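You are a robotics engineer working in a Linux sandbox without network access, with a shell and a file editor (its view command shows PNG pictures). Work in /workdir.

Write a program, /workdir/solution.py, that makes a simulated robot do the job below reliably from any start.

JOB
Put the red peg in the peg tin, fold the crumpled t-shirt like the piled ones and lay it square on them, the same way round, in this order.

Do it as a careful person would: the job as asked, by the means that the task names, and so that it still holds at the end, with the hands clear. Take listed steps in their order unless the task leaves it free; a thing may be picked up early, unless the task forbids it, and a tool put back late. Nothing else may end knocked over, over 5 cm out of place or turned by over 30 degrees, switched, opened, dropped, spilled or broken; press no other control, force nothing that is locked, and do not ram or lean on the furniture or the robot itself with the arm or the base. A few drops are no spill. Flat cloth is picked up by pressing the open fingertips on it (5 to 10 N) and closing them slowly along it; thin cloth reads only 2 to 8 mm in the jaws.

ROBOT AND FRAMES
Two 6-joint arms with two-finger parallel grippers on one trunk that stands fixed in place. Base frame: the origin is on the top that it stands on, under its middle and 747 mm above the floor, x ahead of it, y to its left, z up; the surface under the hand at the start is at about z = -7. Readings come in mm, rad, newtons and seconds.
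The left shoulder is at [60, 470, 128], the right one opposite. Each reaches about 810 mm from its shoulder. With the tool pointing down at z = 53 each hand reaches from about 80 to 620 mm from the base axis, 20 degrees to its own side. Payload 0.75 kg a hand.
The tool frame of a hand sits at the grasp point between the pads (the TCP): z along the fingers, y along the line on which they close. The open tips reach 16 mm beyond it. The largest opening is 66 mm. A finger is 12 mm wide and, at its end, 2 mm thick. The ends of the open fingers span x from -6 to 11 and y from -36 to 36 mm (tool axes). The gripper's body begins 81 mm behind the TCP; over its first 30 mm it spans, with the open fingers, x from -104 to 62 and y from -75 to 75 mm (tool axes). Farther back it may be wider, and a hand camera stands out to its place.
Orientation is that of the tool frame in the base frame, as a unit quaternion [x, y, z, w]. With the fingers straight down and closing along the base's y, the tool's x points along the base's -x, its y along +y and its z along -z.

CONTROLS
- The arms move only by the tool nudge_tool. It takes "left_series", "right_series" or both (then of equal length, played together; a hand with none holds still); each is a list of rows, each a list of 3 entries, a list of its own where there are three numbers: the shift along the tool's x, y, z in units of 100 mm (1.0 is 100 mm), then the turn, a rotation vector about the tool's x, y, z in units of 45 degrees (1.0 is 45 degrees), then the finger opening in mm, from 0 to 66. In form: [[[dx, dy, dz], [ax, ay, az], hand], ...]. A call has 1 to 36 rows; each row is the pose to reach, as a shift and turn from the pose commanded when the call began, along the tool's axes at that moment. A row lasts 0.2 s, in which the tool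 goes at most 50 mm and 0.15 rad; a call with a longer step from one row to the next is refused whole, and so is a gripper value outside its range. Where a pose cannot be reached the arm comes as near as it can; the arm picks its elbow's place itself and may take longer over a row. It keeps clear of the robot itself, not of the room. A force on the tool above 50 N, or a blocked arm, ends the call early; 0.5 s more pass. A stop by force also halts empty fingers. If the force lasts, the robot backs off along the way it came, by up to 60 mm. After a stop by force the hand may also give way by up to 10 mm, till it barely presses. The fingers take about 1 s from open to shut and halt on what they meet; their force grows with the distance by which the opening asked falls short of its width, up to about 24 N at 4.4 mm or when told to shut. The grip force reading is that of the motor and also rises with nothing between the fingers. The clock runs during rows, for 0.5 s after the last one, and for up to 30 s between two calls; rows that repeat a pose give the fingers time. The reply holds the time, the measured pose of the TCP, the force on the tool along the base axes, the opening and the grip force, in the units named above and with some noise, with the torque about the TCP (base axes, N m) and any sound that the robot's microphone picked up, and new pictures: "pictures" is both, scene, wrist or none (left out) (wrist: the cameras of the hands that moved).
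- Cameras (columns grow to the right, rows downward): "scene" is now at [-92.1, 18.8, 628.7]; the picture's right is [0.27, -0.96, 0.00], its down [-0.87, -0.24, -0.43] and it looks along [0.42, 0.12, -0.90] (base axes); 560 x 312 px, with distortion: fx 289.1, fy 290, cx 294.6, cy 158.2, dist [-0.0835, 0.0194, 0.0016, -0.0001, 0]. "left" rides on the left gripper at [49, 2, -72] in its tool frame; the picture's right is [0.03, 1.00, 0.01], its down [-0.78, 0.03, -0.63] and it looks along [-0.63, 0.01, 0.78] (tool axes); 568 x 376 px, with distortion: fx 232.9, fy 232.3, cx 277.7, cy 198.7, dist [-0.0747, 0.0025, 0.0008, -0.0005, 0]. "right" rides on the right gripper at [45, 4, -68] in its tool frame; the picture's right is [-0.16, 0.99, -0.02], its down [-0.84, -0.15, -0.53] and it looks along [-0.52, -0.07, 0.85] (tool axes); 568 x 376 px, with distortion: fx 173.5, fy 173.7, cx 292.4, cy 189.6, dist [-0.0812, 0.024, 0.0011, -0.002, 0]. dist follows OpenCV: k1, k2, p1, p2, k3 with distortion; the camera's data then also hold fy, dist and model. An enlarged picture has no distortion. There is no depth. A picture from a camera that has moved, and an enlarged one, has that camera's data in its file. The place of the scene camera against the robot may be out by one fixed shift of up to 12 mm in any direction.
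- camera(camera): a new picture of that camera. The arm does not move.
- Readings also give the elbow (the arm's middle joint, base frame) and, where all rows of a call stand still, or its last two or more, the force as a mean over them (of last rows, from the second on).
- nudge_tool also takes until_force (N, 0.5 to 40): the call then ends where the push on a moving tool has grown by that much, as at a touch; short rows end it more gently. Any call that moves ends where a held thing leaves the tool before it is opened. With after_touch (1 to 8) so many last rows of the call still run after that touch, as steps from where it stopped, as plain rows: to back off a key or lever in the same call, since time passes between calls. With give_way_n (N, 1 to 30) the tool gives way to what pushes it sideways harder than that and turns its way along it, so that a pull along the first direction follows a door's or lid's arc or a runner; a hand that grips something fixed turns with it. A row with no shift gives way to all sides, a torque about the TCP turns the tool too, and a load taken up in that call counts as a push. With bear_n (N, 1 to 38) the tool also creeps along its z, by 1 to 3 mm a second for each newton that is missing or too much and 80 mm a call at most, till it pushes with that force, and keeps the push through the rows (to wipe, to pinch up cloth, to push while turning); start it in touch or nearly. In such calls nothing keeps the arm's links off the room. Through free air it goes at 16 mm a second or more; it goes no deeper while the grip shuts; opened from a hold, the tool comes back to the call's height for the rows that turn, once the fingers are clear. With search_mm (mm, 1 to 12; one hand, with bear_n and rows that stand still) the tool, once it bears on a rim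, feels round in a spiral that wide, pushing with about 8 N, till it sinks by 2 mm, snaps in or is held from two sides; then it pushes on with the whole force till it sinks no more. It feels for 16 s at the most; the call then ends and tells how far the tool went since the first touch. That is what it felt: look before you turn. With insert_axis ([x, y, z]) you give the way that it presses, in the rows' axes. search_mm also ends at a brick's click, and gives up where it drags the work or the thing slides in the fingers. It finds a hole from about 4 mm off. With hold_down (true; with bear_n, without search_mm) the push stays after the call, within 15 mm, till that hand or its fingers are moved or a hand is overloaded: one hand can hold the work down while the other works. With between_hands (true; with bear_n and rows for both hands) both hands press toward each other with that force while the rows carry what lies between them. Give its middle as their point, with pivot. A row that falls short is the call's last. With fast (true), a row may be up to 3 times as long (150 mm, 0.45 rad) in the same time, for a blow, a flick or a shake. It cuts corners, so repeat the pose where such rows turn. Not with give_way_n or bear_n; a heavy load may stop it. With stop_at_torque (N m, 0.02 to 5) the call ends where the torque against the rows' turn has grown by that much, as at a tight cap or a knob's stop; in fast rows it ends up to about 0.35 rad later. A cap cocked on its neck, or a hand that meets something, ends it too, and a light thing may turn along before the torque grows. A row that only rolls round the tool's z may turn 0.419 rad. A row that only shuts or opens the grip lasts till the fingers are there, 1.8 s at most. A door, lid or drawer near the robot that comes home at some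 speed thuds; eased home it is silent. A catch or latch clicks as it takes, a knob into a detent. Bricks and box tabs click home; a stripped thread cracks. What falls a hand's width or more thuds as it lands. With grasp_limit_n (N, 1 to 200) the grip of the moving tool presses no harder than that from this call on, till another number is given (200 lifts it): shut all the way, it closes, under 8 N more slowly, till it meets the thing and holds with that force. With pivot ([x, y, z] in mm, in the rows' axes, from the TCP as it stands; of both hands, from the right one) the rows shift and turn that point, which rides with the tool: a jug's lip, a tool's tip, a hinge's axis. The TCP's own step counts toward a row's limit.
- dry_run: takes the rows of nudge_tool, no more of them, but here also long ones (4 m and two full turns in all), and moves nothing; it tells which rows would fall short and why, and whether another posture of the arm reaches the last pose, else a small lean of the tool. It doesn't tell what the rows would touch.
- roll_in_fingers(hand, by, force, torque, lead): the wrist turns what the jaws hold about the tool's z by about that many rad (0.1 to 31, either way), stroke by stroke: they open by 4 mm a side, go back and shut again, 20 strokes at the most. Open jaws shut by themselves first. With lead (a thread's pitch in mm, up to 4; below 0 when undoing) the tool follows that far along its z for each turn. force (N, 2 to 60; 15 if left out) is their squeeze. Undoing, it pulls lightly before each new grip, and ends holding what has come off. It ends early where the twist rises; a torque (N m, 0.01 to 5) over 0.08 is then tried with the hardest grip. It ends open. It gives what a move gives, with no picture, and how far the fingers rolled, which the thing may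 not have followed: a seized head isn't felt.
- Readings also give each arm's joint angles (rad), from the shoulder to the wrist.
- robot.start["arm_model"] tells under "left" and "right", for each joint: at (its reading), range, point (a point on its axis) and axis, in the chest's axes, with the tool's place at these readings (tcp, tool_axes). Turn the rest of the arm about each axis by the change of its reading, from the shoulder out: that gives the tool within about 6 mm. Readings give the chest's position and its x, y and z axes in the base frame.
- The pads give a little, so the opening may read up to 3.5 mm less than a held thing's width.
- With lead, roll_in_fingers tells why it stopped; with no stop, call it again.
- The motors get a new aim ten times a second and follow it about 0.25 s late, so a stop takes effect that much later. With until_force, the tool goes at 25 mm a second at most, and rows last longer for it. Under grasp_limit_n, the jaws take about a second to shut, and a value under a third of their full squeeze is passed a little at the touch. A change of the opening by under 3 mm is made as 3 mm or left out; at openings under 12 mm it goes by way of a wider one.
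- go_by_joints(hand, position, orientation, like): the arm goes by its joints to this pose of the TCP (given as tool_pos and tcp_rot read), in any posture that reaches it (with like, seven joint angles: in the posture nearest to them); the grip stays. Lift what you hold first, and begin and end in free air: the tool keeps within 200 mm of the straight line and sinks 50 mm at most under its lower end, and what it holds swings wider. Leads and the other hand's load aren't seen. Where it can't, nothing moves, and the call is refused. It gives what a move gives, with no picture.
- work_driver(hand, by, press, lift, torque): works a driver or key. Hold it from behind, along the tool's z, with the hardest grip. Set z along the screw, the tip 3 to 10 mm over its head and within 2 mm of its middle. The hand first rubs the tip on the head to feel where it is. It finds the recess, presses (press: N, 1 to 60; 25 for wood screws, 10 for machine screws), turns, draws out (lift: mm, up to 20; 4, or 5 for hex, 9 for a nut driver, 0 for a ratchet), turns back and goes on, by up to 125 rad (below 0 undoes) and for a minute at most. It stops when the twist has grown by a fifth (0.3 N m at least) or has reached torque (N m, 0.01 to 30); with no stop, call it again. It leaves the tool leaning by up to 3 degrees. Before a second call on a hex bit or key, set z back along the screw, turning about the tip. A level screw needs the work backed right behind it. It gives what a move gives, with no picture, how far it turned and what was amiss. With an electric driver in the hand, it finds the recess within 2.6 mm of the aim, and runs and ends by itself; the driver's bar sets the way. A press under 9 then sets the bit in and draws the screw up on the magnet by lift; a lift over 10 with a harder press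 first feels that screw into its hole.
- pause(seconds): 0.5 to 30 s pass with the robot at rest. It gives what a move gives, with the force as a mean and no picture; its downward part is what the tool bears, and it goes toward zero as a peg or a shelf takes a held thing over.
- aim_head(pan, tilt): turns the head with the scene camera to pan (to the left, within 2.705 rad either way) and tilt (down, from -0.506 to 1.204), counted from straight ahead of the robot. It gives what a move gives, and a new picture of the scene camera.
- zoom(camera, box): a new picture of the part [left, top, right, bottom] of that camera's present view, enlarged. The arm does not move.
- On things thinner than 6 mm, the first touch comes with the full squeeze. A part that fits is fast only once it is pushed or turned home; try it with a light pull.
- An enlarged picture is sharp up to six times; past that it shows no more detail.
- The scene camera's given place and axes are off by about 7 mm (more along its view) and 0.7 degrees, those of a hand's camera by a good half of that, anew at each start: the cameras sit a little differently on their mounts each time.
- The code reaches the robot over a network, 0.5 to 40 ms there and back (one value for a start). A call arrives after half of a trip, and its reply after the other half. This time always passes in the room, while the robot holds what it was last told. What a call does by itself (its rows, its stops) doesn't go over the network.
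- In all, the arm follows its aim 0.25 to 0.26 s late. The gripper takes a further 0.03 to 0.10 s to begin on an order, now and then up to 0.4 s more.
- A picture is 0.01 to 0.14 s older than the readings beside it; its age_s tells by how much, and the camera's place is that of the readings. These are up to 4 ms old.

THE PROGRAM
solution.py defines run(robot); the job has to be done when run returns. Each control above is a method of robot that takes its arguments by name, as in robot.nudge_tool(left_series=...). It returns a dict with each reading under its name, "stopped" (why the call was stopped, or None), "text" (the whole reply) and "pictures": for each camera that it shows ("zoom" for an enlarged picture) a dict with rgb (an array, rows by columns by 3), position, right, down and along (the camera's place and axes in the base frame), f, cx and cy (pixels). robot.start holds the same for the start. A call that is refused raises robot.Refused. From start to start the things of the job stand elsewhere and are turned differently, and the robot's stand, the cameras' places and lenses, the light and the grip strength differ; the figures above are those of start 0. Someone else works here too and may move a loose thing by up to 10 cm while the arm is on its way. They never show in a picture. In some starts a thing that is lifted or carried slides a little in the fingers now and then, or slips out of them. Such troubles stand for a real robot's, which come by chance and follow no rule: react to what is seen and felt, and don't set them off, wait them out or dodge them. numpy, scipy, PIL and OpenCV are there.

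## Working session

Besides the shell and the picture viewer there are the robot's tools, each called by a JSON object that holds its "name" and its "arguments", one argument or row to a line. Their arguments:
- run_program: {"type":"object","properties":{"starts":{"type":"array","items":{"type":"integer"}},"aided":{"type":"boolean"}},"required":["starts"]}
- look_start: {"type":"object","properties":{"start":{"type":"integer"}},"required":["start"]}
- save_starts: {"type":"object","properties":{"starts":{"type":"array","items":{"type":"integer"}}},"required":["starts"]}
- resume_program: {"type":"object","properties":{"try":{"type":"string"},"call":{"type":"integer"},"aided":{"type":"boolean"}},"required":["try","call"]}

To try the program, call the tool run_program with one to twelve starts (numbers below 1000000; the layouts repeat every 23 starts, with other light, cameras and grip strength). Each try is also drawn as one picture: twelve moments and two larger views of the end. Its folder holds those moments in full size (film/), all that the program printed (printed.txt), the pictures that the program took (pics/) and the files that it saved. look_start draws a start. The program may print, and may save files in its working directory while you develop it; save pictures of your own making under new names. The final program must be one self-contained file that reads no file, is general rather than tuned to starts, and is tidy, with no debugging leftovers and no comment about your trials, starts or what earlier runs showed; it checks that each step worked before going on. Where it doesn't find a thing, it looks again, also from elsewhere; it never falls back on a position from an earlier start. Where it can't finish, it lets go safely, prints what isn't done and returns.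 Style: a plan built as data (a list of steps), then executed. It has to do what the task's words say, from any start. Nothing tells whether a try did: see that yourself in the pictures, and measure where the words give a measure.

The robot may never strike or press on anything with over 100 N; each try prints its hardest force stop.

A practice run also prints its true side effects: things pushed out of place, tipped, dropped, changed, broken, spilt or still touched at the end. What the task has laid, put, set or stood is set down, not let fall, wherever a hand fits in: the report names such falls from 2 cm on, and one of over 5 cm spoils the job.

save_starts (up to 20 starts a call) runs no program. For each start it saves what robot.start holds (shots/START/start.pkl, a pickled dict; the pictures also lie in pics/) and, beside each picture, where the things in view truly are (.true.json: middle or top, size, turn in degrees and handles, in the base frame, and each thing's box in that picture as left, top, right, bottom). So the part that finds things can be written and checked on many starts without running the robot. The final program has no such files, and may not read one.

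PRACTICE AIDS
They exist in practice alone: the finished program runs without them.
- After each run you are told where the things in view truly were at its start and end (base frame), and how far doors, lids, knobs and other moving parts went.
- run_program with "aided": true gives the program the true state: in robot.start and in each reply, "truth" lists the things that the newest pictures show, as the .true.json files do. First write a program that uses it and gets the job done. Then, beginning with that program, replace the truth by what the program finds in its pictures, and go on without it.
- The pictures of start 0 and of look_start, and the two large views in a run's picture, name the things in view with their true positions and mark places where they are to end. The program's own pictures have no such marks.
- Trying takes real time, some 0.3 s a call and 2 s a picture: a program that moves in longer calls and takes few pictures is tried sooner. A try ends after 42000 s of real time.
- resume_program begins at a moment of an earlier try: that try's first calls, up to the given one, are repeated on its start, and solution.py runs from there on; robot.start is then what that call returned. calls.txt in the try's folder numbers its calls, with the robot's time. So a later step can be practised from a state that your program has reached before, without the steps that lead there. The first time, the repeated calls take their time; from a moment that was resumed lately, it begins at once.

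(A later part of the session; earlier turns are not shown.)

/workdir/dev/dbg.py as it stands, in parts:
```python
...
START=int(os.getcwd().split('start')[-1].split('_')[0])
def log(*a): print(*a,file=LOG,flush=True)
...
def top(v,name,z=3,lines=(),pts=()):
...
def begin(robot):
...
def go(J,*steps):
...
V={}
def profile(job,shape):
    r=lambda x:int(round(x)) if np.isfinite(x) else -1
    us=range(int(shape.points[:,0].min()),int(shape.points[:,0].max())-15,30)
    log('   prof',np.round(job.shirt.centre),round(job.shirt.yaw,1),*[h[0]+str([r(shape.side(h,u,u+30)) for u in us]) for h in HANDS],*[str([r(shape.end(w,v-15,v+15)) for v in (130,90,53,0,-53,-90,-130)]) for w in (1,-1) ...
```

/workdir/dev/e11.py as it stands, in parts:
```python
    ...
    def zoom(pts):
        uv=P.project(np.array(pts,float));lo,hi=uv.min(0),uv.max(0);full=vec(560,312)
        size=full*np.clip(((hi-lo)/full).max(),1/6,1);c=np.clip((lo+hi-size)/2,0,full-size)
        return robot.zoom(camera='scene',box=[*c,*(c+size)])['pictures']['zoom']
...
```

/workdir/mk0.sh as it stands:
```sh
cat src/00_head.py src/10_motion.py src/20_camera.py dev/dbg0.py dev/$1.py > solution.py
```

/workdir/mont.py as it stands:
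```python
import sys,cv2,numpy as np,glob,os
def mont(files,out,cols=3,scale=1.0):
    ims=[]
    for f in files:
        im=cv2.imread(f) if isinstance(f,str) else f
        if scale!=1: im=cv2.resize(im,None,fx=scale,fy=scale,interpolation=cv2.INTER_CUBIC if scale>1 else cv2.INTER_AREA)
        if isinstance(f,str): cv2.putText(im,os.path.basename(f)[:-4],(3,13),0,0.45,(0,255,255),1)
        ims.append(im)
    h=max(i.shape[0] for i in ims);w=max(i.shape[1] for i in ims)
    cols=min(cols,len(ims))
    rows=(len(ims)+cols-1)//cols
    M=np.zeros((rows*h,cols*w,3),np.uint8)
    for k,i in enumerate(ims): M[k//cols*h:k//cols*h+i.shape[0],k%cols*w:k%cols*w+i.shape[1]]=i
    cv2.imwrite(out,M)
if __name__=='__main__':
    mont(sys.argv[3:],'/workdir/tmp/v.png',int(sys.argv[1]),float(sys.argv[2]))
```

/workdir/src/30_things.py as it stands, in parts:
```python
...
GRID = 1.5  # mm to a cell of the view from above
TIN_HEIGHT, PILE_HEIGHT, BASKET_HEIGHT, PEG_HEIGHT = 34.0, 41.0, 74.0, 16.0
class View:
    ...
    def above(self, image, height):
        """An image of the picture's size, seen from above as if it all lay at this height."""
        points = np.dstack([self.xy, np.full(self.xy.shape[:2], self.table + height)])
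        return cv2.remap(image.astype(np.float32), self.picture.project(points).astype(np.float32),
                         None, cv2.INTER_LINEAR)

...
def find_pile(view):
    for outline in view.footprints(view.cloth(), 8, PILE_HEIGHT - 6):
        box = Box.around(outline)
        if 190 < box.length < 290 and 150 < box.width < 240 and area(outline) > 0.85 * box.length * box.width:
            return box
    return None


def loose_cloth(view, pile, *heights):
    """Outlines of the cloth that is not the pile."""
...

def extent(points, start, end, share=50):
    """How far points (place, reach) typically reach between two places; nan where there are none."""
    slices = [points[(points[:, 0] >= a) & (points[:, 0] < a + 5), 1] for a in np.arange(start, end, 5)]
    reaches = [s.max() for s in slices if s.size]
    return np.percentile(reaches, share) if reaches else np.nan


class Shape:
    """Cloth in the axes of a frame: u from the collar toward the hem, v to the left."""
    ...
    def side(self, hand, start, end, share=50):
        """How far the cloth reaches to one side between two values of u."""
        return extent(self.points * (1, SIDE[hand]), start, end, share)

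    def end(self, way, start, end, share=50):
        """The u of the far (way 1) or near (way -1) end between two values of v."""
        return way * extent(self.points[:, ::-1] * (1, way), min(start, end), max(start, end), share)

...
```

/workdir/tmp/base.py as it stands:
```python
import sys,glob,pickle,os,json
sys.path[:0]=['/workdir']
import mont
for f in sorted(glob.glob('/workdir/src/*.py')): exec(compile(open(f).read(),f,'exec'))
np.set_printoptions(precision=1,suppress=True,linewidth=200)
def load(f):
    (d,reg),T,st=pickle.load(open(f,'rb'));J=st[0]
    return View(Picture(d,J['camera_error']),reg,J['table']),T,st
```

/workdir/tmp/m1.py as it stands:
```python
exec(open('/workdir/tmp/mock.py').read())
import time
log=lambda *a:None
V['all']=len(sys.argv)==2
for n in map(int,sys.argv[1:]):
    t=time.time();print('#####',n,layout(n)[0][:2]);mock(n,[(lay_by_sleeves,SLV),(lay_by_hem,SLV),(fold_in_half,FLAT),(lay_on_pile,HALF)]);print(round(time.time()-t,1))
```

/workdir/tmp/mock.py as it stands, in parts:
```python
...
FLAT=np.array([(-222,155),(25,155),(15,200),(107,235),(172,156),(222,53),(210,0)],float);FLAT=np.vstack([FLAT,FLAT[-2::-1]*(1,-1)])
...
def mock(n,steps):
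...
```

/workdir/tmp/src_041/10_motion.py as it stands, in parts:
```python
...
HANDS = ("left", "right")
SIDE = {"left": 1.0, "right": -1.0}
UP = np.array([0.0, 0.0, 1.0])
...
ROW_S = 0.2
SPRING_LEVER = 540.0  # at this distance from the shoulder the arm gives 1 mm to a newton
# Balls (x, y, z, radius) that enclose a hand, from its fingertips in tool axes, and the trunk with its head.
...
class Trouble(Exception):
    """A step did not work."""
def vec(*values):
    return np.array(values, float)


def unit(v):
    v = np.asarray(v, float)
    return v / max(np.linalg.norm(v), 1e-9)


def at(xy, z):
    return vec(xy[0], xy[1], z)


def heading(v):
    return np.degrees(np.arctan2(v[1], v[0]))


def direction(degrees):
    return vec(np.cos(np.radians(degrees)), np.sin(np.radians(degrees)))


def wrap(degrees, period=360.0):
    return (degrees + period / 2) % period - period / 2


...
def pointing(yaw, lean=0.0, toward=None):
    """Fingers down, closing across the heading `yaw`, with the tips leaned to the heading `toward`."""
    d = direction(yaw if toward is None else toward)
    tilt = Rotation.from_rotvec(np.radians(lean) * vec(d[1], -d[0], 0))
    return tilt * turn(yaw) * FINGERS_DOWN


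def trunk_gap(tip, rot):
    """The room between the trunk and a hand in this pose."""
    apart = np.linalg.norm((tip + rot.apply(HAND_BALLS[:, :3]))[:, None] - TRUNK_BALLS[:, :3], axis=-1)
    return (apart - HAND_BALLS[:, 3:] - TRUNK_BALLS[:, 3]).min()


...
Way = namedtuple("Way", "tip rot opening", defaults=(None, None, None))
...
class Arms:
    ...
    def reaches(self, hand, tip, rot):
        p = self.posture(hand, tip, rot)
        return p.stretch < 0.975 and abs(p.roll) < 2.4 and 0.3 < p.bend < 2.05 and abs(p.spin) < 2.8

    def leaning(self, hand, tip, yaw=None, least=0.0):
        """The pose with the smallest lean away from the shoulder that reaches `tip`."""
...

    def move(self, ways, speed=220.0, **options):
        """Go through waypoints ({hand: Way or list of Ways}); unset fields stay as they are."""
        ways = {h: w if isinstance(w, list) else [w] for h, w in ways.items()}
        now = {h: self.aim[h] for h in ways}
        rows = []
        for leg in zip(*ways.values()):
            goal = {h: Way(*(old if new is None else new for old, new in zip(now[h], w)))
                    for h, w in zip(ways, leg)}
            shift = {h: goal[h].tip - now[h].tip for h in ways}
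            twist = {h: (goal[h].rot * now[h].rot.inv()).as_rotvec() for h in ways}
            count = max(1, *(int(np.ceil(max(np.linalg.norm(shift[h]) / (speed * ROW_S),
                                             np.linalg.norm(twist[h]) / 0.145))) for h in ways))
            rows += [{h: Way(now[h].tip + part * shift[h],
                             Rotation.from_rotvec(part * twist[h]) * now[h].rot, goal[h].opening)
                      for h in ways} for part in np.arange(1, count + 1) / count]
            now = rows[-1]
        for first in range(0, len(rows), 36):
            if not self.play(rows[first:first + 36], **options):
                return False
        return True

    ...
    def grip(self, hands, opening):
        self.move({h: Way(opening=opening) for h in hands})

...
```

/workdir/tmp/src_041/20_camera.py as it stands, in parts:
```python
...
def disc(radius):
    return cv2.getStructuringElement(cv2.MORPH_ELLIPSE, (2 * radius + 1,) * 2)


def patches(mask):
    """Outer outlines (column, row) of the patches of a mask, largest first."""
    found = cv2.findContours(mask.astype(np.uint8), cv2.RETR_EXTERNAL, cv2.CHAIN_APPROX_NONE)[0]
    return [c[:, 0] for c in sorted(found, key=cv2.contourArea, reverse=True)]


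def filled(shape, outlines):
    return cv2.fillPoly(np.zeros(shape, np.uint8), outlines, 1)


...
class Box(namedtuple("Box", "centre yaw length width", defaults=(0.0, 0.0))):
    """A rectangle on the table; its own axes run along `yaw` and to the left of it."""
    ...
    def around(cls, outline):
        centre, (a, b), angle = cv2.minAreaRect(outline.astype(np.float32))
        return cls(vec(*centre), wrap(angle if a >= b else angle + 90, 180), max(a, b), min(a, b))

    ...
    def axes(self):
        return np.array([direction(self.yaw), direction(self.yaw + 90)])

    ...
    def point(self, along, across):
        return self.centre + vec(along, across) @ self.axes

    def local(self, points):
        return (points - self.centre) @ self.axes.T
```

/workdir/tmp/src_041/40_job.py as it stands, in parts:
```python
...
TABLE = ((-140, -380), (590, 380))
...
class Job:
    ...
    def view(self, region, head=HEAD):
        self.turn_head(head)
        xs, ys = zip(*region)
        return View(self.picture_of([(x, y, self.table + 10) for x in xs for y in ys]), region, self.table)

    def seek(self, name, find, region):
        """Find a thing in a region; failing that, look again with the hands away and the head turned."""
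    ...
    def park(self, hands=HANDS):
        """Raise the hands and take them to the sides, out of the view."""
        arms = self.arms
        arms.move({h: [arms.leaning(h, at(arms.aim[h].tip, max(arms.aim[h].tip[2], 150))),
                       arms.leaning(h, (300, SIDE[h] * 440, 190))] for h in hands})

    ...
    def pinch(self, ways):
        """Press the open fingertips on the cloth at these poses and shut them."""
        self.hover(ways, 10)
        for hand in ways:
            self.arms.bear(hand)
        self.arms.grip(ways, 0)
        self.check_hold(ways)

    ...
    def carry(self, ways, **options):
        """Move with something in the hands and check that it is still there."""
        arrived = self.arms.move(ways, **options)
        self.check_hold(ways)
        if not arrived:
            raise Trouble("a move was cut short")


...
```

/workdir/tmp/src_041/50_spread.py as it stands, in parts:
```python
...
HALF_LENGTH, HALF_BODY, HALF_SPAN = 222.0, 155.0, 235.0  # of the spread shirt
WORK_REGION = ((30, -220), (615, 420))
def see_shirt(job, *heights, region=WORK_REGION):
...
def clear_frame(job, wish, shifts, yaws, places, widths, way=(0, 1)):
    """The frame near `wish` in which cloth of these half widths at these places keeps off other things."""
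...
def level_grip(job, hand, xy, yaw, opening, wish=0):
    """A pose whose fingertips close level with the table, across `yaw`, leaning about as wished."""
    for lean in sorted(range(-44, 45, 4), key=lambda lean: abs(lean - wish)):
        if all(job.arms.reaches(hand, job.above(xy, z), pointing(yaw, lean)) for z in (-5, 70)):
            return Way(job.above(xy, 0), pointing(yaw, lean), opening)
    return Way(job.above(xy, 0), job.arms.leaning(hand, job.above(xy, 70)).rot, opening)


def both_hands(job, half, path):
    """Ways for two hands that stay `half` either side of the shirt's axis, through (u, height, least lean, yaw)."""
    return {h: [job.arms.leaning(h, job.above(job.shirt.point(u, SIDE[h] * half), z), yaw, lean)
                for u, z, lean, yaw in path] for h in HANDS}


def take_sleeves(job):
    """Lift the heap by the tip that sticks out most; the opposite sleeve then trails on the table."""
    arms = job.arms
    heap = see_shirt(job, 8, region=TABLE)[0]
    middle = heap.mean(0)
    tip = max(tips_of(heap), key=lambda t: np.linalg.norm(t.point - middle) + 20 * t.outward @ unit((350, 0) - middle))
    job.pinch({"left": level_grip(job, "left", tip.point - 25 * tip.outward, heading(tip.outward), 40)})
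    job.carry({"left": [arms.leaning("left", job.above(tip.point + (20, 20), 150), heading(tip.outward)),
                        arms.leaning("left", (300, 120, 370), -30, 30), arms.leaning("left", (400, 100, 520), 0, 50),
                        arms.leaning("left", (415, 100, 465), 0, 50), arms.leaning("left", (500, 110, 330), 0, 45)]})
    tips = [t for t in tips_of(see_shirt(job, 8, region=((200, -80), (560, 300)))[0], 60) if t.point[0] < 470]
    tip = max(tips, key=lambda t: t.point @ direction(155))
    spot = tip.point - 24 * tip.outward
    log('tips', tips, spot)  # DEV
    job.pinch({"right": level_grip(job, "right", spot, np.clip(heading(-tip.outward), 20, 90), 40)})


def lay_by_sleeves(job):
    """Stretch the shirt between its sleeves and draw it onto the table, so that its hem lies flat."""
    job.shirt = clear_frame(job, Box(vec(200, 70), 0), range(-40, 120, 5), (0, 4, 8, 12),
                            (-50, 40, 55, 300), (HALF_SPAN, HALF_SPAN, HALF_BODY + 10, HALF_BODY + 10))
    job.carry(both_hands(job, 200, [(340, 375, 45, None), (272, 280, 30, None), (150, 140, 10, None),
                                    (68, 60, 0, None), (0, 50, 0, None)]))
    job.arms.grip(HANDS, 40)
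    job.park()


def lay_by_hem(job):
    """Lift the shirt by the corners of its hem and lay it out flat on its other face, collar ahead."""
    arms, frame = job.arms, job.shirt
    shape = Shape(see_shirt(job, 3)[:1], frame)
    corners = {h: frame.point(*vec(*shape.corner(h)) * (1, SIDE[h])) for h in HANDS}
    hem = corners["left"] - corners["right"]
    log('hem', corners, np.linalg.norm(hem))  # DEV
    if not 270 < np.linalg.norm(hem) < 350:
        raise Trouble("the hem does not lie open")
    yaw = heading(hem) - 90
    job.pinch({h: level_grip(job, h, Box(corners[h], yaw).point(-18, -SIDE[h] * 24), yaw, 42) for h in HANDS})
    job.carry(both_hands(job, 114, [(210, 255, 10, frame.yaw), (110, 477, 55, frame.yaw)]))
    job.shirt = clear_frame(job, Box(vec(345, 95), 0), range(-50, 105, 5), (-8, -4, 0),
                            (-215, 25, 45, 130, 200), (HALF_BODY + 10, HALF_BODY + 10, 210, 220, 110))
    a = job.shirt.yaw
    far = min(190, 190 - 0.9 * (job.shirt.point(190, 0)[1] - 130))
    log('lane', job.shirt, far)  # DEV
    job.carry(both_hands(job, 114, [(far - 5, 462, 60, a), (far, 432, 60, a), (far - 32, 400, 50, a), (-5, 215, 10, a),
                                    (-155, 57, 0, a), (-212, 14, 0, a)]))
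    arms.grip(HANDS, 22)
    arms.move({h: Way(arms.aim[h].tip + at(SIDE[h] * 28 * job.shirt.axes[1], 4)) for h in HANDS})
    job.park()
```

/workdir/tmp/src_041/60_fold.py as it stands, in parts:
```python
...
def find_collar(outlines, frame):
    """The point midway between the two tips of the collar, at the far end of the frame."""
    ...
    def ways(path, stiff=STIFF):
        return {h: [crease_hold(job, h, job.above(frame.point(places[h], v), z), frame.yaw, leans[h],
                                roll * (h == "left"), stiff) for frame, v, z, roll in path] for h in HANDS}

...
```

View /workdir/tmp/v.png

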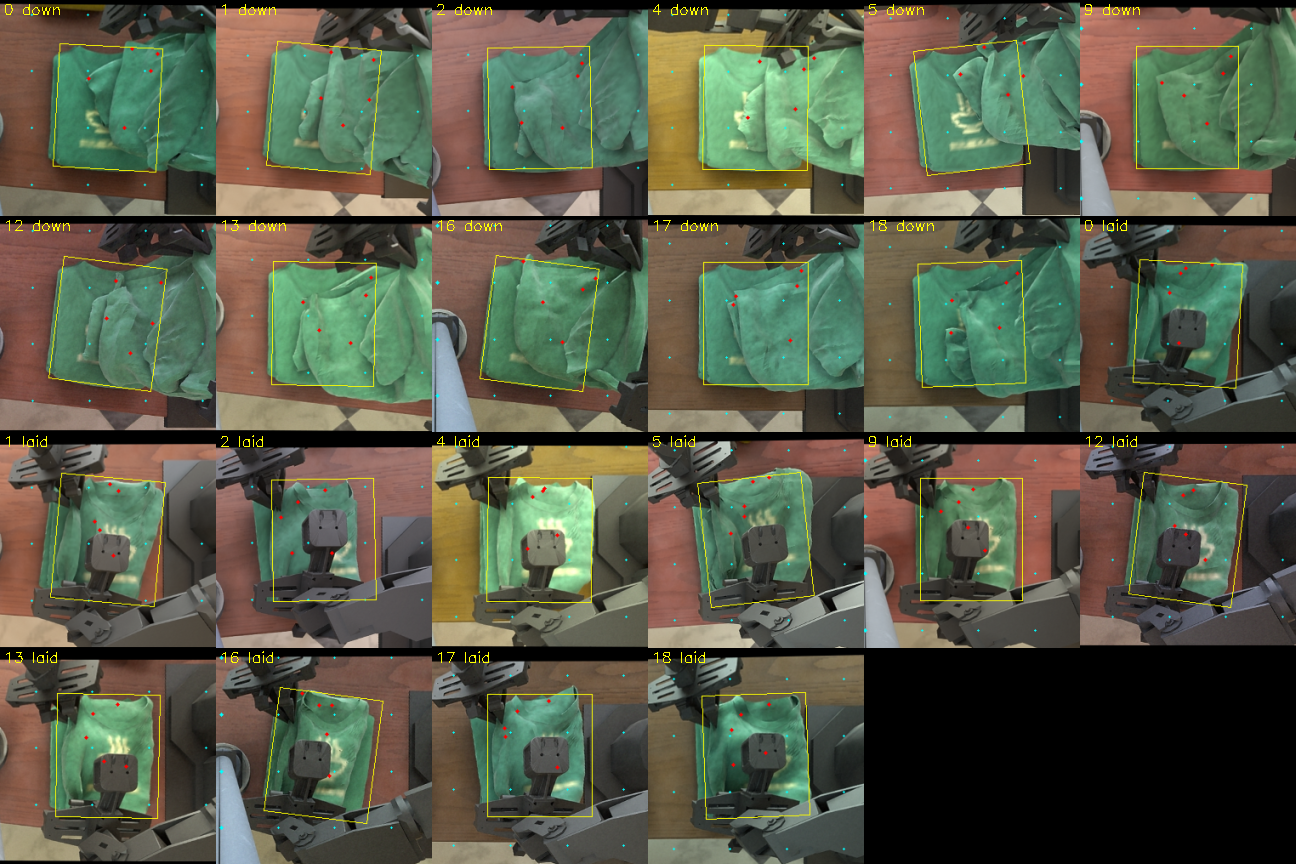

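```bash
cd /workdir && python3 - <<'E'
s=open('src/30_things.py').read()
s=s.replace('''def extent(points''','''def find_print(view, outline, height):
    """The middle of the pale print on the chest within this outline, or None."""
    cells = np.round((outline - view.low) / GRID).astype(np.int32)[:, ::-1]
    inside = cv2.erode(filled(view.xy.shape[:2], [cells]), disc(10)) > 0
    if not inside.any():
        return None
    tint, light = view.above(view.red - view.blue, height), view.above(view.red, height)
    pale = inside & (tint > np.median(tint[inside]) + 0.12) & (light > np.median(light[inside]) + 0.2)
    pale = cv2.morphologyEx(pale.astype(np.uint8), cv2.MORPH_OPEN, disc(1))
    groups = [(pale & filled(pale.shape, [patch])) > 0 for patch in patches(cv2.dilate(pale, disc(10)))]
    ink = view.xy[max(groups, key=np.sum, default=pale > 0)]
    return ink.mean(0) if len(ink) * GRID**2 > 2000 else None


def extent(points''')
open('src/30_things.py','w').write(s)
E
cat > tmp/t5.py <<'E'
exec(open('/workdir/tmp/base.py').read())
for name in ('fold_in_half','lay_on_pile'):
  for s in (0,1,2,4,5,9,12,13,16,17,18):
    v,T,st=load(sorted(glob.glob(f'runs/041_start{s}/k_*_{name}.pkl'))[0]);P=Box(*st[0]['pile'][1]);o=loose_cloth(v,P,6)[0];F=Box(*st[0]['shirt'][1])
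    p=find_print(v,o,10);c=find_collar([o],F);sh=Shape([o],F)
    print(name,s,'print',F.local(p),'collar',F.local(c),'neck',F.local(vec(*T['green t-shirt']['neck'][:2])),'fold',vec(*[sh.end(-1,a-25,a+25) for a in (100,0,-100)]),'sides',vec(*[sh.side(h,15,40) for h in HANDS]))
for s in (0,1,2,4,5,9,12,13,16,17,18):
    v,T,st=load(sorted(glob.glob(f'runs/041_start{s}/k_*_lay_by_hem.pkl'))[0]);P=Box(*st[0]['pile'][1]);o=loose_cloth(v,P,6)[0]
    a=find_print(v,o,5)
    v,T,st=load(sorted(glob.glob(f'runs/041_start{s}/k_01*.pkl'))[0]);P=P._replace(yaw=wrap(P.yaw,180));p=find_print(v,P.outline,41)
    print(s,a,P.local(p) if p is not None else None)
E
python3 tmp/t5.py
```

```text
fold_in_half 0 print [59.   8.9] collar [186.8   3.8] neck [163.   3.] fold [-254.2 -247.5 -241.5] sides [174.  181.5]
fold_in_half 1 print [43.3 14.2] collar [175.5  21.3] neck [151.  15.] fold [-235.5 -238.5 -234. ] sides [239.5 195.5]
fold_in_half 2 print [ 39.7 -31.6] collar [165.  -45.7] neck [145. -46.] fold [-228.  -235.5 -234. ] sides [183. 195.]
fold_in_half 4 print [35.7  3.3] collar [166.5   3. ] neck [146.   6.] fold [-234.8 -240.  -238.5] sides [232.5 201. ]
fold_in_half 5 print [ 57.  -13.5] collar [182.2 -14.2] neck [156. -14.] fold [-233.2 -229.5 -228. ] sides [153. 201.]
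fold_in_half 9 print [ 49.7 -50.9] collar [174.8 -64.7] neck [150. -66.] fold [-220.5 -229.5 -237. ] sides [158.  191.5]
fold_in_half 12 print [ 39.4 -17. ] collar [170.2 -20. ] neck [147. -22.] fold [-231. -234. -234.] sides [149.5 180.5]
fold_in_half 13 print [ 47.9 -32.3] collar [174.8 -52.7] neck [159. -52.] fold [-217.5 -225.8 -231. ] sides [170. 184.]
fold_in_half 16 print [64.4 36.4] collar [191.2  45.8] neck [166.  45.] fold [-228.  -225.  -219.8] sides [252.  136.5]
fold_in_half 17 print [ 37.3 -30.5] collar [162.8 -50.2] neck [148. -58.] fold [-259.5 -270.  -268.5] sides [181.5 162. ]
fold_in_half 18 print [  6.9 -18.8] collar [140.2  -7.7] neck [112. -27.] fold [-228.  -244.5 -247.5] sides [207.5 218.5]
lay_on_pile 0 print [98.9 -3.1] collar [229.1   7.3] neck [213.9  19.6] fold [ 8.5 12.5 20.8] sides [157.9 153.9]
lay_on_pile 1 print [88.9 -7.1] collar [226.  -14.4] neck [195.   -1.7] fold [1.1 2.8 5.3] sides [150.3 184.8]
lay_on_pile 2 print [106.7 -11.1] collar [236.6 -23.9] neck [218.1  -5.7] fold [20.9 13.1  7.4] sides [151.2 161.6]
lay_on_pile 4 print [97.5 -5.8] collar [232.9 -23.4] neck [214.3  -9.1] fold [11.  10.4  8. ] sides [161.3 202.3]
lay_on_pile 5 print [96.8 -6.8] collar [221.  -14.7] neck [197.   -5.2] fold [11.  14.4 11.5] sides [149.2 154.5]
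lay_on_pile 9 print [104.3 -17.1] collar [232.1 -20.5] neck [215.8 -11.7] fold [18.9 18.8 12.3] sides [142.9 154.5]
lay_on_pile 12 print [96.5 -4.3] collar [230.4 -14.5] neck [205.5   2. ] fold [13.1 10.6  7.9] sides [152.  163.2]
lay_on_pile 13 print [103.   -8.1] collar [234.3  -7.9] neck [222.4  -3.2] fold [14.6  8.2  7.3] sides [149.2 158.8]
lay_on_pile 16 print [ 96.1 -10.6] collar [228.9 -24. ] neck [207.9  -8.1] fold [16.8 13.  10.2] sides [147.1 174.8]
lay_on_pile 17 print [96.4 -9.8] collar [230.9 -18.5] neck [210.7 -16.9] fold [9.8 7.  2.6] sides [147.7 151.1]
lay_on_pile 18 print [ 95.7 -15.5] collar [228.4 -27.8] neck [210.6 -13.8] fold [7.7 1.4 0.2] sides [147.8 195.9]
0 None [-24.9   2.4]
1 None [-25.    2.7]
2 None [-26.5   2.3]
4 None [-25.    2.1]
5 None [-24.7   2.3]
9 None [-25.8   1.8]
12 None [-25.5   2.1]
13 None [-25.4   2.2]
16 None [-25.7   0.5]
17 None [-25.6   3.2]
18 None [-25.5   3.5]
```

```bash
cd /workdir && python3 - <<'E'
s=open('src/40_job.py').read()
s=s.replace('''        """Move with something in the hands and check that it is still there."""
        arrived = self.arms.move(ways, **options)
''','''        """Move with something in the hands and check that it is still there."""
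        arrived = self.arms.move({h: [self.arms.upheld(h, w) for w in ways[h]] for h in ways}, **options)
''')
open('src/40_job.py','w').write(s)
s=open('src/10_motion.py').read()
s=s.replace('''    def move(self, ways''','''    def upheld(self, hand, way):
        """The aim that ends up at `way`, given that the arm sags."""
        if way.tip is None:
            return way
        return way._replace(tip=way.tip + SAG * np.linalg.norm((way.tip - self.shoulder[hand])[:2]) * UP)

    def move(self, ways''')
s=s.replace('''SPRING_LEVER = 540.0''','''SAG = 0.02  # mm that a hand hangs below its aim, for each mm from the shoulder
SPRING_LEVER = 540.0''')
open('src/10_motion.py','w').write(s)
E
grep -n "lay_by_hem\|park" runs/041_start18/log.txt | sed -n 8,24p | cut -c1-330; grep -h "pinch>grip" runs/041_start*/log.txt | awk '{print}' | grep -o " o[0-9.]*" | tr -d '\n' | fold -w 200; echo; cat tmp/mock.py
```

```text
57:#75 t=114.8 lay_by_hem>carry l[292 268 459] o4.3 F[ 2  1 -4] r[328  44 454] o4.3 F[4 6 2] 
59:#76 t=119.5 lay_by_hem>carry l[138 309   5] o4.3 F[0 0 2] r[135  82   6] o3.0 F[1 6 2] 
60:#77 t=120.4 lay_by_hem>grip l[137 310   4] o22.4 F[1 0 2] r[135  81   5] o22.1 F[0 0 1] 
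61:#78 t=121.1 lay_by_hem l[136 333   7] o22.4 F[ 1 -6 -2] r[132  53   0] o22.1 F[ 2 16 -2] 
62:#79 t=122.0 lay_by_hem>park l[134 337  11] o22.4 F[ 1 -2 -3] r[132  49   9] o22.1 F[ 1  3 -5] ["left hand out of reach, approached as far as the arm can: row 1 (row 1: the arm would meet the robot's body; s"]
63:== lay_by_hem: resume at call 80 t=123.0 real=638
70:#85 t=131.0 park l[294 443 183] o30.4 F[-6  1 -4] r[ 301 -440  182] o30.0 F[-5  0 -5] 
81:#95 t=158.3 fold_in_half>park l[295 442 188] o20.1 F[-5  1 -4] r[ 306 -439  174] o19.8 F[7 1 2] 
101:#114 t=194.8 lay_on_pile>park l[299 440 189] o20.1 F[6 0 3] r[ 300 -440  171] o20.1 F[-5 -1 -4] 
 o4.1 o6.5 o4.1 o1.9 o3.6 o2.2 o7.4 o6.5 o3.4 o5.0 o4.1 o4.9 o3.1 o7.7 o7.6 o5.2 o2.8 o4.9 o5.2 o4.5 o5.2 o3.5 o7.0 o7.7 o2.6 o4.3 o5.0 o3.3 o4.6 o6.6 o6.3 o7.6 o3.0 o3.3 o3.6 o2.4 o4.8 o3.0 o6.0 o3.6
 o2.2 o3.7 o4.1 o4.1 o3.7 o6.7 o5.2 o7.0 o2.6 o4.0 o4.6 o4.6 o5.3 o3.3 o6.3 o6.3 o2.2 o4.2 o3.2 o4.2 o4.5 o3.8 o4.8 o4.2 o3.6 o5.0 o4.7 o2.9 o3.2 o3.6 o6.5 o6.8 o4.2 o3.8 o2.3 o4.6 o3.1 o3.6 o7.1 o4.8
 o2.3 o5.1 o2.0 o4.3 o4.3 o4.7 o5.1 o4.3
exec(open('/workdir/tmp/base.py').read())
import traceback
V={};log=print;top=lambda *a,**k:None
src=open('/workdir/dev/dbg.py').read();exec(src[src.index('def profile'):])
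class Fake:
    class Refused(Exception): pass
    def __init__(s): s.start=pickle.load(open('/workdir/shots/0/start.pkl','rb'));s.r=dict(s.start,stopped=None,text='');s.J=None
    def pause(s,**k): return s.r
    def dry_run(s,**k): return dict(s.r,text='all rows can be reached')
    def nudge_tool(s,**k):
        r=dict(s.r);A=s.J.arms;B={}
        for h in HANDS:
            if h+'_series' not in k: continue
            P,R=vec(*s.r[h+'_tool_pos']),Rotation.from_quat(s.r[h+'_tcp_rot']);Q=[];lp=P
            for d,a,o in k[h+'_series']:
                p=P+R.apply(vec(*d)*100);q=R*Rotation.from_rotvec(vec(*a)*np.pi/4);assert np.linalg.norm(p-lp)<50;lp=p
                t=p+TIP*q.apply(UP);Q.append(A.posture(h,t,q)+(trunk_gap(t,q),));B.setdefault(h,[]).append(t+q.apply(HAND_BALLS[:,:3]))
            Q=np.array(Q);r[h+'_tool_pos']=p;r[h+'_tcp_rot']=q.as_quat();r[h+'_opening']=max(o,8);r[h+'_contact_force']=[0,0,0]
            if V.get('all') or Q[:,4].min()<10 or Q[:,0].max()>0.98 or len(Q)>1 and abs(np.diff(Q[:,1:4],axis=0)).max()>0.35 or abs(Q[:,1]).max()>2.4 or Q[:,2].min()<0.3 or abs(Q[:,3]).max()>2.8:
                print('  !',[f'{f.name}:{f.lineno}' for f in traceback.extract_stack() if 'src/' in f.filename][:2],h,p.round(),'str %.3f roll %.2f bend %.2f spin %.2f'%(Q[:,0].max(),abs(Q[:,1]).max(),Q[:,2].min(),abs(Q[:,3]).max()),'trunk',round(Q[:,4].min()),'step %.2f'%(abs(np.diff(Q[:,1:4],axis=0)).max() if len(Q)>1 else 0))
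        if len(B)==2:
            g=(np.linalg.norm(np.array(B['left'])[:,:,None]-np.array(B['right'])[:,None],axis=-1)-HAND_BALLS[:,3:]-HAND_BALLS[:,3]).min()
            if g<20: print('  !! hands',round(g),[f'{f.name}:{f.lineno}' for f in traceback.extract_stack() if 'src/' in f.filename][:2])
        s.r=r;return r

FLAT=np.array([(-222,155),(25,155),(15,200),(107,235),(172,156),(222,53),(210,0)],float);FLAT=np.vstack([FLAT,FLAT[-2::-1]*(1,-1)])
HALF=np.array([(0,155),(25,155),(15,200),(107,235),(172,156),(222,155)],float);HALF=np.vstack([HALF,HALF[::-1]*(1,-1)])
SLV=np.array([(-40,235),(30,235),(40,155),(280,155)],float);SLV=np.vstack([SLV,SLV[::-1]*(1,-1)])
def dense(P): return np.vstack([np.linspace(a,b,int(np.linalg.norm(a-b)/1.5),endpoint=False) for a,b in zip(P,np.roll(P,-1,0))])
def layout(n):
    T={}
    for f in glob.glob(f'/workdir/shots/{n}/pics/*.true.json'):
        for t in json.load(open(f))['things']:
            if 'centre' in t and not(t['name'].startswith('folded') and t['centre'][2]<16): T[t['name']]=t
    b=lambda k:Box(vec(*T[k]['centre'][:2]),T[k]['yaw'],*T[k]['size'][:2]) if k in T else None
    p=b('folded green t-shirt') or Box(vec(0,-190),-90,0,0);bk=b('washing basket')
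    return Box(p.centre,p.yaw+90,222,183),b('peg tin'),None if bk is None else bk.outline
def mock(n,steps):
    global see_shirt,find_pile
    R=Fake();J=R.J=Job(R);J.pile,J.tin,J.basket=layout(n);J.view=lambda *a,**k:None;find_pile=lambda v:J.pile
    J.park()
    for step,P in steps:
        see_shirt=lambda *a,**k:[J.shirt.centre+dense(P)@J.shirt.axes]
        try: step(J)
        except Trouble as e: print('TROUBLE',step.__name__,e);J.park()
        if V.get('all'): print('==',step.__name__,J.shirt)
```

```bash
cd /workdir && cat > src/60_fold.py <<'E'


# ---------------------------------------------------------------- steps: folding

STIFF = 18.0  # how far pinched cloth stands out of the jaws before it hangs
PRINT_TO_FOLD, PRINT_TO_COLLAR = 93.0, 133.0


def see_face(job, height):
    """Outline of the shirt that lies face up, and the middle of its print."""
    view = job.view(WORK_REGION)
    outlines = loose_cloth(view, job.pile, height)[:1]
    chest = find_print(view, outlines[0], height + 4) if outlines else None
    top(view, traceback.extract_stack()[-2].name, lines=outlines)  # DEV
    if chest is None:
        raise Trouble("the shirt does not lie face up")
    return outlines, chest


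def crease_hold(job, hand, point, yaw, lean, roll=0.0, stiff=STIFF):
    """A pose that holds a crease along `yaw` and lets the cloth hang from `point`; None if out of reach.

    The hand rolls about the crease, and gives up some of its lean along it, as little as reach and trunk allow.
    """
    tilts = [(l, r) for l in range(-40, 41, 10) for r in range(-100, 101, 5)]
    for l, r in sorted(tilts, key=lambda t: 5 * (t[0] - lean) ** 2 + (t[1] - roll) ** 2):
        rot = Rotation.from_rotvec(np.radians(r) * at(direction(yaw), 0)) * pointing(yaw, l)
        tip = point + stiff * (-UP - rot.apply(UP))
        if job.arms.reaches(hand, tip, rot) and trunk_gap(tip, rot) > 14:
            return Way(tip, rot)
    return None


def nearest_hold(job, hand, point, *how):
    """A crease hold at `point`, or as little nearer to the shoulder as it takes."""
    back = unit(at(job.arms.shoulder[hand] - point, 0))
    for short in range(0, 70, 5):
        way = crease_hold(job, hand, point + short * back, *how)
        if way:
            if short: log('short', hand, short)  # DEV
            return way
    raise Trouble(f"the {hand} hand cannot reach {np.round(point)}")


def fold_in_half(job):
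    """Lift the shirt by its waist and lay it down so that the lower half trails under the upper."""
    arms, bite, half = job.arms, V.get('wbite', 46), V.get('whalf', 128)
    outlines, chest = see_face(job, 3)
    flat = Box(chest, job.shirt.yaw)
    for _ in range(2):
        shape = Shape(outlines, flat)
        hips = flat.point(-170, (shape.side("left", -230, -110) - shape.side("right", -230, -110)) / 2)
        flat = Box(chest, heading(chest - hips))
    shape = Shape(outlines, flat)
    middle = (shape.side("left", -130, -80) - shape.side("right", -130, -80)) / 2
    flat = flat._replace(centre=flat.point(-PRINT_TO_FOLD - 8, np.clip(middle, -15, 15)))
    job.shirt = flat  # DEV
    profile(job, Shape(outlines, flat))  # DEV
    job.pinch({h: level_grip(job, h, flat.point(0, SIDE[h] * half), flat.yaw - SIDE[h] * 90, bite, 8) for h in HANDS})

    job.shirt = goal = clear_frame(job, Box(vec(225, 35), 50), range(0, 60, 5), (0, 5, 10),
                                   (-5, 20, 120, 220), (HALF_BODY + 5, 200, HALF_SPAN, HALF_BODY), (-0.3, 1))
    run_up = V.get('run', 245)
    between = Box((flat.centre + goal.point(run_up, 0)) / 2, (flat.yaw + goal.yaw) / 2)

    def ways(path):
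        return {h: [nearest_hold(job, h, job.above(frame.point(u, SIDE[h] * half), z), frame.yaw - SIDE[h] * 90, 10)
                    for frame, u, z in path] for h in HANDS}

    job.carry(ways([(flat, 0, 120), (flat, 0, 250), (between, 0, 262), (goal, run_up + 8, 250)]), speed=170)
    top(job.view(WORK_REGION), 'halfhang')  # DEV
    job.carry(ways([(goal, run_up, 212), (goal, run_up - 50, 172), (goal, 125, 92), (goal, 60, 38), (goal, bite / 2 - 4, 10)]), speed=150)
    arms.grip(HANDS, 20)
    arms.move({h: Way(arms.aim[h].tip + at(-22 * goal.axes[0], 14)) for h in HANDS}, speed=100)
    job.park()


def lay_on_pile(job):
    """Lift the halved shirt along its left crease and drape it on the pile, both sides trailing under."""
    arms, bite, crease = job.arms, V.get('bite', 50), V.get('crease', 100)
    job.pile = find_pile(job.view(around(job.pile.centre, 165))) or job.seek("the pile", find_pile, TABLE)
    pile = job.pile._replace(yaw=wrap(job.pile.yaw, 180))
    outlines, chest = see_face(job, 6)
    shape = Shape(outlines, Box(chest, job.shirt.yaw))
    slope = (shape.end(-1, -115, -55) - shape.end(-1, 55, 115)) / 170
    shirt = Box(chest, job.shirt.yaw + np.degrees(slope))
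    fold = Shape(outlines, shirt).end(-1, 60, 115)
    shirt = Box(shirt.point((fold + PRINT_TO_COLLAR) / 2, -2), shirt.yaw, PRINT_TO_COLLAR - fold)
    places = {"left": shirt.length / 2 - V.get('back', 55), "right": 20 - shirt.length / 2}
    leans = {"left": -20, "right": 20}
    log('places', places, shirt)  # DEV
    job.pinch({h: level_grip(job, h, shirt.point(places[h], crease), shirt.yaw, bite, leans[h]) for h in HANDS})

    def ways(path, stiff=STIFF):
        return {h: [nearest_hold(job, h, job.above(frame.point(places[h], v), PILE_HEIGHT + z), frame.yaw, leans[h],
                                 rolls[i], stiff) for frame, v, z, *rolls in path] for i, h in enumerate(HANDS)}

    job.carry(ways([(shirt, 70, 90, 0, 0), (shirt, 30, 290, -20, 0), (Box(vec(265, -60), 35), 0, 345, -50, 0),
                    (Box(vec(210, pile.centre[1]), 5), 30, 350, -60, 0), (pile, 20, 345, -60, 0)]), speed=170)
    for k, side in enumerate(V.get('sides', (-75,))):
        if k: job.carry(ways([(pile, 40, 110, -45, 0), (pile, 0, 230, -60, 0), (pile, 20, 345, -60, 0)]), speed=170)  # DEV
        top(job.view(around(pile.centre, 190)), 'over', 45, lines=[pile.outline])  # DEV
        job.carry(ways([(pile, side + 60, 300, -60, 0), (pile, side, 235, -60, 0), (pile, side - 22, 185, -60, 0)]), speed=120)
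        top(job.view(around(pile.centre, 190)), 'down', 45, lines=[pile.outline])  # DEV
        job.carry(ways([(pile, side - 15, 160, -60, 0), (pile, -35, 122, -50, 0), (pile, 28, 66, -45, -20)]), speed=120)
        job.carry(ways([(pile, V.get('end', 66), V.get('low', 26), -45, -35)], 0), speed=100)
        log('side', side)  # DEV
        top(job.view(around(pile.centre, 190)), 'laid', 60, lines=[pile.outline])  # DEV
    arms.grip(HANDS, 20)
    arms.move({h: [Way(arms.aim[h].tip - 32 * arms.aim[h].rot.apply(UP))] for h in HANDS}, speed=80)
    arms.move(ways([(pile, 75, 90, -45, 0), (pile, 30, 140, -50, 0)], 0), speed=120)
    arms.move({"left": arms.leaning("left", (330, 60, 190)), "right": arms.leaning("right", (200, -200, 190))})
    job.park()
    top(job.view(around(pile.centre, 190)), 'final', 60, lines=[pile.outline])  # DEV
E
python3 - <<'E'
s=open('/workdir/src/50_spread.py').read()
a=s.index("    job.pinch({h: level_grip(job, h, Box(corners[h], yaw)")
s=s[:a]+'''    inset, bite = V.get('hem', (24, 42))
    job.pinch({h: level_grip(job, h, Box(corners[h], yaw).point(-V.get('hemin', 18), -SIDE[h] * inset), yaw, bite) for h in HANDS})
    half = HALF_BODY + 4 - inset - bite / 2
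    job.carry(both_hands(job, half, [(210, 250, 10, frame.yaw), (110, 478, 55, frame.yaw)]))
    job.shirt = clear_frame(job, Box(vec(345, 95), 0), range(-50, 70, 5), (-4, 0, 4),
                            (-215, 25, 45, 130, 200), (HALF_BODY + 10, HALF_BODY + 10, 210, 220, 110))
    a = job.shirt.yaw
    far = min(190, 190 - 0.9 * (job.shirt.point(190, 0)[1] - 130))
    log('lane', job.shirt, far)  # DEV
    job.carry(both_hands(job, half, [(far - 12, 470, 60, a)]), speed=150)
    top(job.view(WORK_REGION), 'hemhang')  # DEV
    job.carry(both_hands(job, half, [(far, 428, 60, a), (far - 40, 395, 50, a), (-12, 212, 10, a),
                                     (-160, 62, 0, a), (-212, V.get('hemz', 10), 0, a)]))
    arms.grip(HANDS, 22)
    arms.move({h: Way(arms.aim[h].tip + at(SIDE[h] * 22 * job.shirt.axes[1], 4)) for h in HANDS})
    job.park()
'''
s=s.replace("(68, 60, 0, None), (0, 50, 0, None)","(68, 54, 0, None), (0, 44, 0, None)").replace("[(340, 375, 45, None), (272, 280, 30, None), (150, 140, 10, None)","[(340, 364, 45, None), (272, 270, 30, None), (150, 132, 10, None)")
s=s.replace("(300, 120, 370)","(300, 120, 362)").replace("(400, 100, 520)","(400, 100, 510)").replace("(415, 100, 465)","(415, 100, 455)").replace("(500, 110, 330)","(500, 110, 319)")
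open('/workdir/src/50_spread.py','w').write(s)
s=open('/workdir/tmp/mock.py').read()
s=s.replace("global see_shirt,find_pile","global see_shirt,find_pile,see_face").replace("        try: step(J)","        see_face=lambda *a:(see_shirt(),J.shirt.point(50 if P is FLAT else 95,0))\n        try: step(J)").replace("FLAT=np.vstack([FLAT,FLAT[-2::-1]*(1,-1)])","FLAT=np.vstack([FLAT,FLAT[-2::-1]*(1,-1)])-(40,0)")
open('/workdir/tmp/mock.py','w').write(s)
E
cat >> dev/dbg.py <<'E'
def inspect(J):
    A=J.arms;P=J.pile._replace(yaw=wrap(J.pile.yaw,180));ims=[]
    for h,xy,yaw in (('right',P.point(185,0),P.yaw+178),('left',vec(175,P.centre[1]+190),None)):
        yaw=heading(P.centre-xy) if yaw is None else yaw
        mid=pointing(100,0) if h=='right' else pointing(-80,0)
        A.move({h:[Way(at(xy+(60,0),190),mid,66),Way(at(xy,150),pointing(yaw,28)),Way(J.above(xy,62))]})
        im=J.robot.zoom(camera=h,box=[110,20,458,250])['pictures']['zoom']['rgb'];ims.append(cv2.resize(im[:,:,::-1],(420,278),interpolation=cv2.INTER_AREA))
        A.move({h:[Way(at(xy,150)),Way(at(xy+(60,0),190),mid)]});J.park([h])
    NS[0]+=1;cv2.imwrite(f'top_{NS[0]:02d}_side.png',np.hstack(ims))
E
cat > dev/f3.py <<'E'
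A_=dict(hem=(14,44));B_=dict(hem=(20,42),hemin=26)
VAR={0:dict(sides=(-60,-80)),1:dict(sides=(-90,-70),hemz=45),2:dict(sides=(-60,-80),**A_),4:dict(sides=(-90,-70),hemz=45,**A_),5:dict(sides=(-60,-80),bite=44,**B_),6:dict(sides=(-90,-70),bite=44),
9:dict(bite=44,**A_),12:dict(sides=(-90,),**B_),13:dict(hemz=45,**A_),16:dict(hemz=45,**B_),17:dict(sides=(-90,),**A_),18:dict(**B_)}
def run(robot):
    V.update(VAR.get(START,{}));log(V)
    J=begin(robot);go(J,calibrate,stow_peg,survey,take_sleeves,lay_by_sleeves,lay_by_hem,fold_in_half,lay_on_pile,inspect)
E
python3 tmp/m1.py 0 13 16 17 18 6 5 9 2>&1 | cut -c1-220
```

```text
##### 0 (array([  36., -235.]), -3.0)
  ! ['lay_by_sleeves:73', 'carry:95'] right [200. -65.  64.] str 0.985 roll 0.02 bend 1.13 spin 0.14 trunk 120 step 0.06
  ! ['lay_by_hem:92', 'carry:95'] right [304.   9. 492.] str 0.982 roll 0.32 bend 1.16 spin 1.10 trunk 221 step 0.10
  ! ['lay_by_hem:98', 'carry:95'] right [512. -30. 482.] str 0.980 roll 0.01 bend 0.79 spin 1.05 trunk 244 step 0.06
  ! ['lay_by_hem:100', 'carry:95'] right [133. -19.  30.] str 0.988 roll 0.05 bend 0.94 spin 1.41 trunk 30 step 0.11
  ! ['lay_on_pile:98', 'carry:95'] left [ 109. -189.  387.] str 0.986 roll 1.08 bend 0.87 spin 1.48 trunk 115 step 0.15
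  ! ['lay_on_pile:98', 'carry:95'] right [ -69. -220.  399.] str 0.983 roll 0.55 bend 1.01 spin 2.24 trunk 71 step 0.15
  ! ['lay_on_pile:103', 'carry:95'] left [  97. -302.  219.] str 0.981 roll 1.77 bend 0.37 spin 0.85 trunk 118 step 0.30
  ! ['lay_on_pile:110', 'move:159'] right [ -69. -137.  105.] str 0.827 roll 0.07 bend 1.86 spin 1.92 trunk 2 step 0.06
0.5
##### 13 (array([ -18., -229.]), -1.0)
  ! ['lay_by_hem:92', 'carry:95'] right [303. -55. 492.] str 0.983 roll 0.04 bend 1.27 spin 1.04 trunk 231 step 0.11
  ! ['lay_by_hem:98', 'carry:95'] right [512. -59. 483.] str 0.988 roll 0.00 bend 0.98 spin 0.99 trunk 254 step 0.04
  ! ['lay_by_hem:100', 'carry:95'] right [133. -49.  30.] str 0.985 roll 0.04 bend 1.02 spin 1.40 trunk 41 step 0.11
  ! ['fold_in_half:70', 'carry:95'] right [472. 121. 258.] str 0.983 roll 0.19 bend 0.72 spin 1.69 trunk 213 step 0.16
  ! ['lay_on_pile:98', 'carry:95'] left [  53. -181.  390.] str 0.981 roll 1.11 bend 0.87 spin 1.48 trunk 69 step 0.15
  ! ['lay_on_pile:98', 'carry:95'] right [-123. -221.  398.] str 0.983 roll 0.62 bend 1.01 spin 2.35 trunk 71 step 0.16
0.5
##### 16 (array([  29., -180.]), -7.0)
  ! ['lay_by_hem:98', 'carry:95'] right [512. -30. 482.] str 0.980 roll 0.00 bend 0.79 spin 0.95 trunk 258 step 0.07
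  ! ['lay_by_hem:100', 'carry:95'] right [133. -19.  30.] str 0.988 roll 0.05 bend 0.94 spin 1.41 trunk 30 step 0.11
  ! ['lay_on_pile:98', 'carry:95'] left [ 105. -141.  391.] str 0.983 roll 0.97 bend 0.98 spin 1.48 trunk 99 step 0.14
  ! ['lay_on_pile:98', 'carry:95'] right [ -75. -158.  400.] str 0.983 roll 0.56 bend 1.01 spin 2.16 trunk 64 step 0.15
  ! ['lay_on_pile:103', 'carry:95'] left [  91. -255.  229.] str 0.981 roll 1.02 bend 0.81 spin 0.94 trunk 99 step 0.07
0.5
##### 17 (array([  56., -254.]), -1.0)
  ! ['lay_by_sleeves:73', 'carry:95'] right [200. -80.  63.] str 0.985 roll 0.02 bend 1.11 spin 0.14 trunk 124 step 0.05
  ! ['lay_by_hem:98', 'carry:95'] right [512.  -5. 481.] str 0.983 roll 0.01 bend 0.70 spin 1.05 trunk 246 step 0.08
  ! ['lay_by_hem:100', 'carry:95'] right [133.   6.  31.] str 0.985 roll 0.05 bend 0.74 spin 1.42 trunk 29 step 0.16
  ! ['fold_in_half:70', 'carry:95'] right [463. 144. 256.] str 0.981 roll 0.22 bend 0.59 spin 1.67 trunk 202 step 0.22
  ! ['lay_on_pile:98', 'carry:95'] left [ 128. -204.  385.] str 0.986 roll 1.35 bend 0.75 spin 1.44 trunk 134 step 0.22
  ! ['lay_on_pile:98', 'carry:95'] right [ -49. -243.  398.] str 0.986 roll 0.55 bend 1.10 spin 2.22 trunk 74 step 0.17
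  ! ['lay_on_pile:103', 'carry:95'] left [ 119. -304.  219.] str 0.983 roll 1.84 bend 0.36 spin 0.76 trunk 138 step 0.25
0.7
##### 18 (array([  61., -244.]), 2.0)
  ! ['lay_by_sleeves:73', 'carry:95'] right [242. -66.  64.] str 0.981 roll 0.05 bend 0.72 spin 0.19 trunk 160 step 0.13
  ! ['lay_by_hem:92', 'carry:95'] right [325.  29. 492.] str 0.985 roll 0.54 bend 0.92 spin 1.06 trunk 235 step 0.12
  ! ['lay_by_hem:98', 'carry:95'] right [482.  44. 480.] str 0.985 roll 0.01 bend 0.61 spin 0.86 trunk 250 step 0.09
  ! ['lay_by_hem:100', 'carry:95'] right [141.  31.  31.] str 0.984 roll 0.03 bend 0.65 spin 1.34 trunk 41 step 0.15
  ! ['fold_in_half:70', 'carry:95'] right [436. 208. 240.] str 0.979 roll 2.25 bend 0.05 spin 2.50 trunk 210 step 4.77
  ! ['fold_in_half:72', 'carry:95'] right [335.  35.  32.] str 0.973 roll 2.28 bend 0.22 spin 2.90 trunk 251 step 5.59
  ! ['lay_on_pile:98', 'carry:95'] left [ 130. -192.  388.] str 0.984 roll 1.21 bend 0.80 spin 1.59 trunk 128 step 0.18
  ! ['lay_on_pile:103', 'carry:95'] left [ 128. -305.  219.] str 0.982 roll 1.77 bend 0.31 spin 0.91 trunk 133 step 0.35
0.6
##### 6 (array([   0., -190.]), 0)
  ! ['lay_by_hem:92', 'carry:95'] right [304.  14. 492.] str 0.984 roll 0.32 bend 1.17 spin 1.10 trunk 220 step 0.08
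  ! ['lay_by_hem:98', 'carry:95'] right [512. -30. 482.] str 0.980 roll 0.01 bend 0.79 spin 1.06 trunk 243 step 0.06
  ! ['lay_by_hem:100', 'carry:95'] right [133. -19.  30.] str 0.988 roll 0.05 bend 0.94 spin 1.41 trunk 30 step 0.11
  ! ['lay_on_pile:98', 'carry:95'] right [-106. -181.  400.] str 0.983 roll 0.56 bend 1.01 spin 2.17 trunk 71 step 0.15
0.5
##### 5 (array([  39., -248.]), 6.0)
  ! ['lay_by_hem:92', 'carry:95'] right [303. -55. 492.] str 0.983 roll 0.04 bend 1.27 spin 1.04 trunk 231 step 0.11
  ! ['lay_by_hem:98', 'carry:95'] right [512. -30. 482.] str 0.980 roll 0.00 bend 0.79 spin 1.00 trunk 254 step 0.07
  ! ['lay_by_hem:100', 'carry:95'] right [133. -19.  30.] str 0.988 roll 0.05 bend 0.94 spin 1.41 trunk 30 step 0.11
  ! ['lay_on_pile:98', 'carry:95'] left [ 104. -191.  387.] str 0.984 roll 1.19 bend 0.76 spin 1.48 trunk 105 step 0.18
  ! ['lay_on_pile:98', 'carry:95'] right [ -67. -250.  398.] str 0.983 roll 0.55 bend 1.01 spin 2.18 trunk 71 step 0.14
  ! ['lay_on_pile:103', 'carry:95'] left [  98. -306.  219.] str 0.977 roll 2.14 bend 0.07 spin 2.91 trunk 60 step 4.24
  ! ['lay_on_pile:105', 'carry:95'] left [ 104. -190.  120.] str 0.975 roll 2.61 bend 0.12 spin 2.44 trunk 72 step 4.87
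0.5
##### 9 (array([  57., -188.]), 0.0)
  ! ['lay_by_sleeves:73', 'carry:95'] right [200. -50.  64.] str 0.985 roll 0.02 bend 1.10 spin 0.15 trunk 116 step 0.09
  ! ['lay_by_hem:92', 'carry:95'] right [304.  23. 492.] str 0.982 roll 0.38 bend 1.14 spin 1.12 trunk 220 step 0.08
  ! ['lay_by_hem:98', 'carry:95'] right [512.  -0. 481.] str 0.987 roll 0.01 bend 0.72 spin 1.07 trunk 240 step 0.07
  ! ['lay_by_hem:100', 'carry:95'] right [133.  11.  31.] str 0.984 roll 0.05 bend 0.76 spin 1.42 trunk 29 step 0.11
  ! ['fold_in_half:70', 'carry:95'] right [472. 121. 258.] str 0.982 roll 0.21 bend 0.72 spin 1.69 trunk 202 step 0.19
  ! ['lay_on_pile:98', 'carry:95'] right [ -49. -176.  400.] str 0.983 roll 0.49 bend 1.01 spin 2.00 trunk 71 step 0.15
0.5
```

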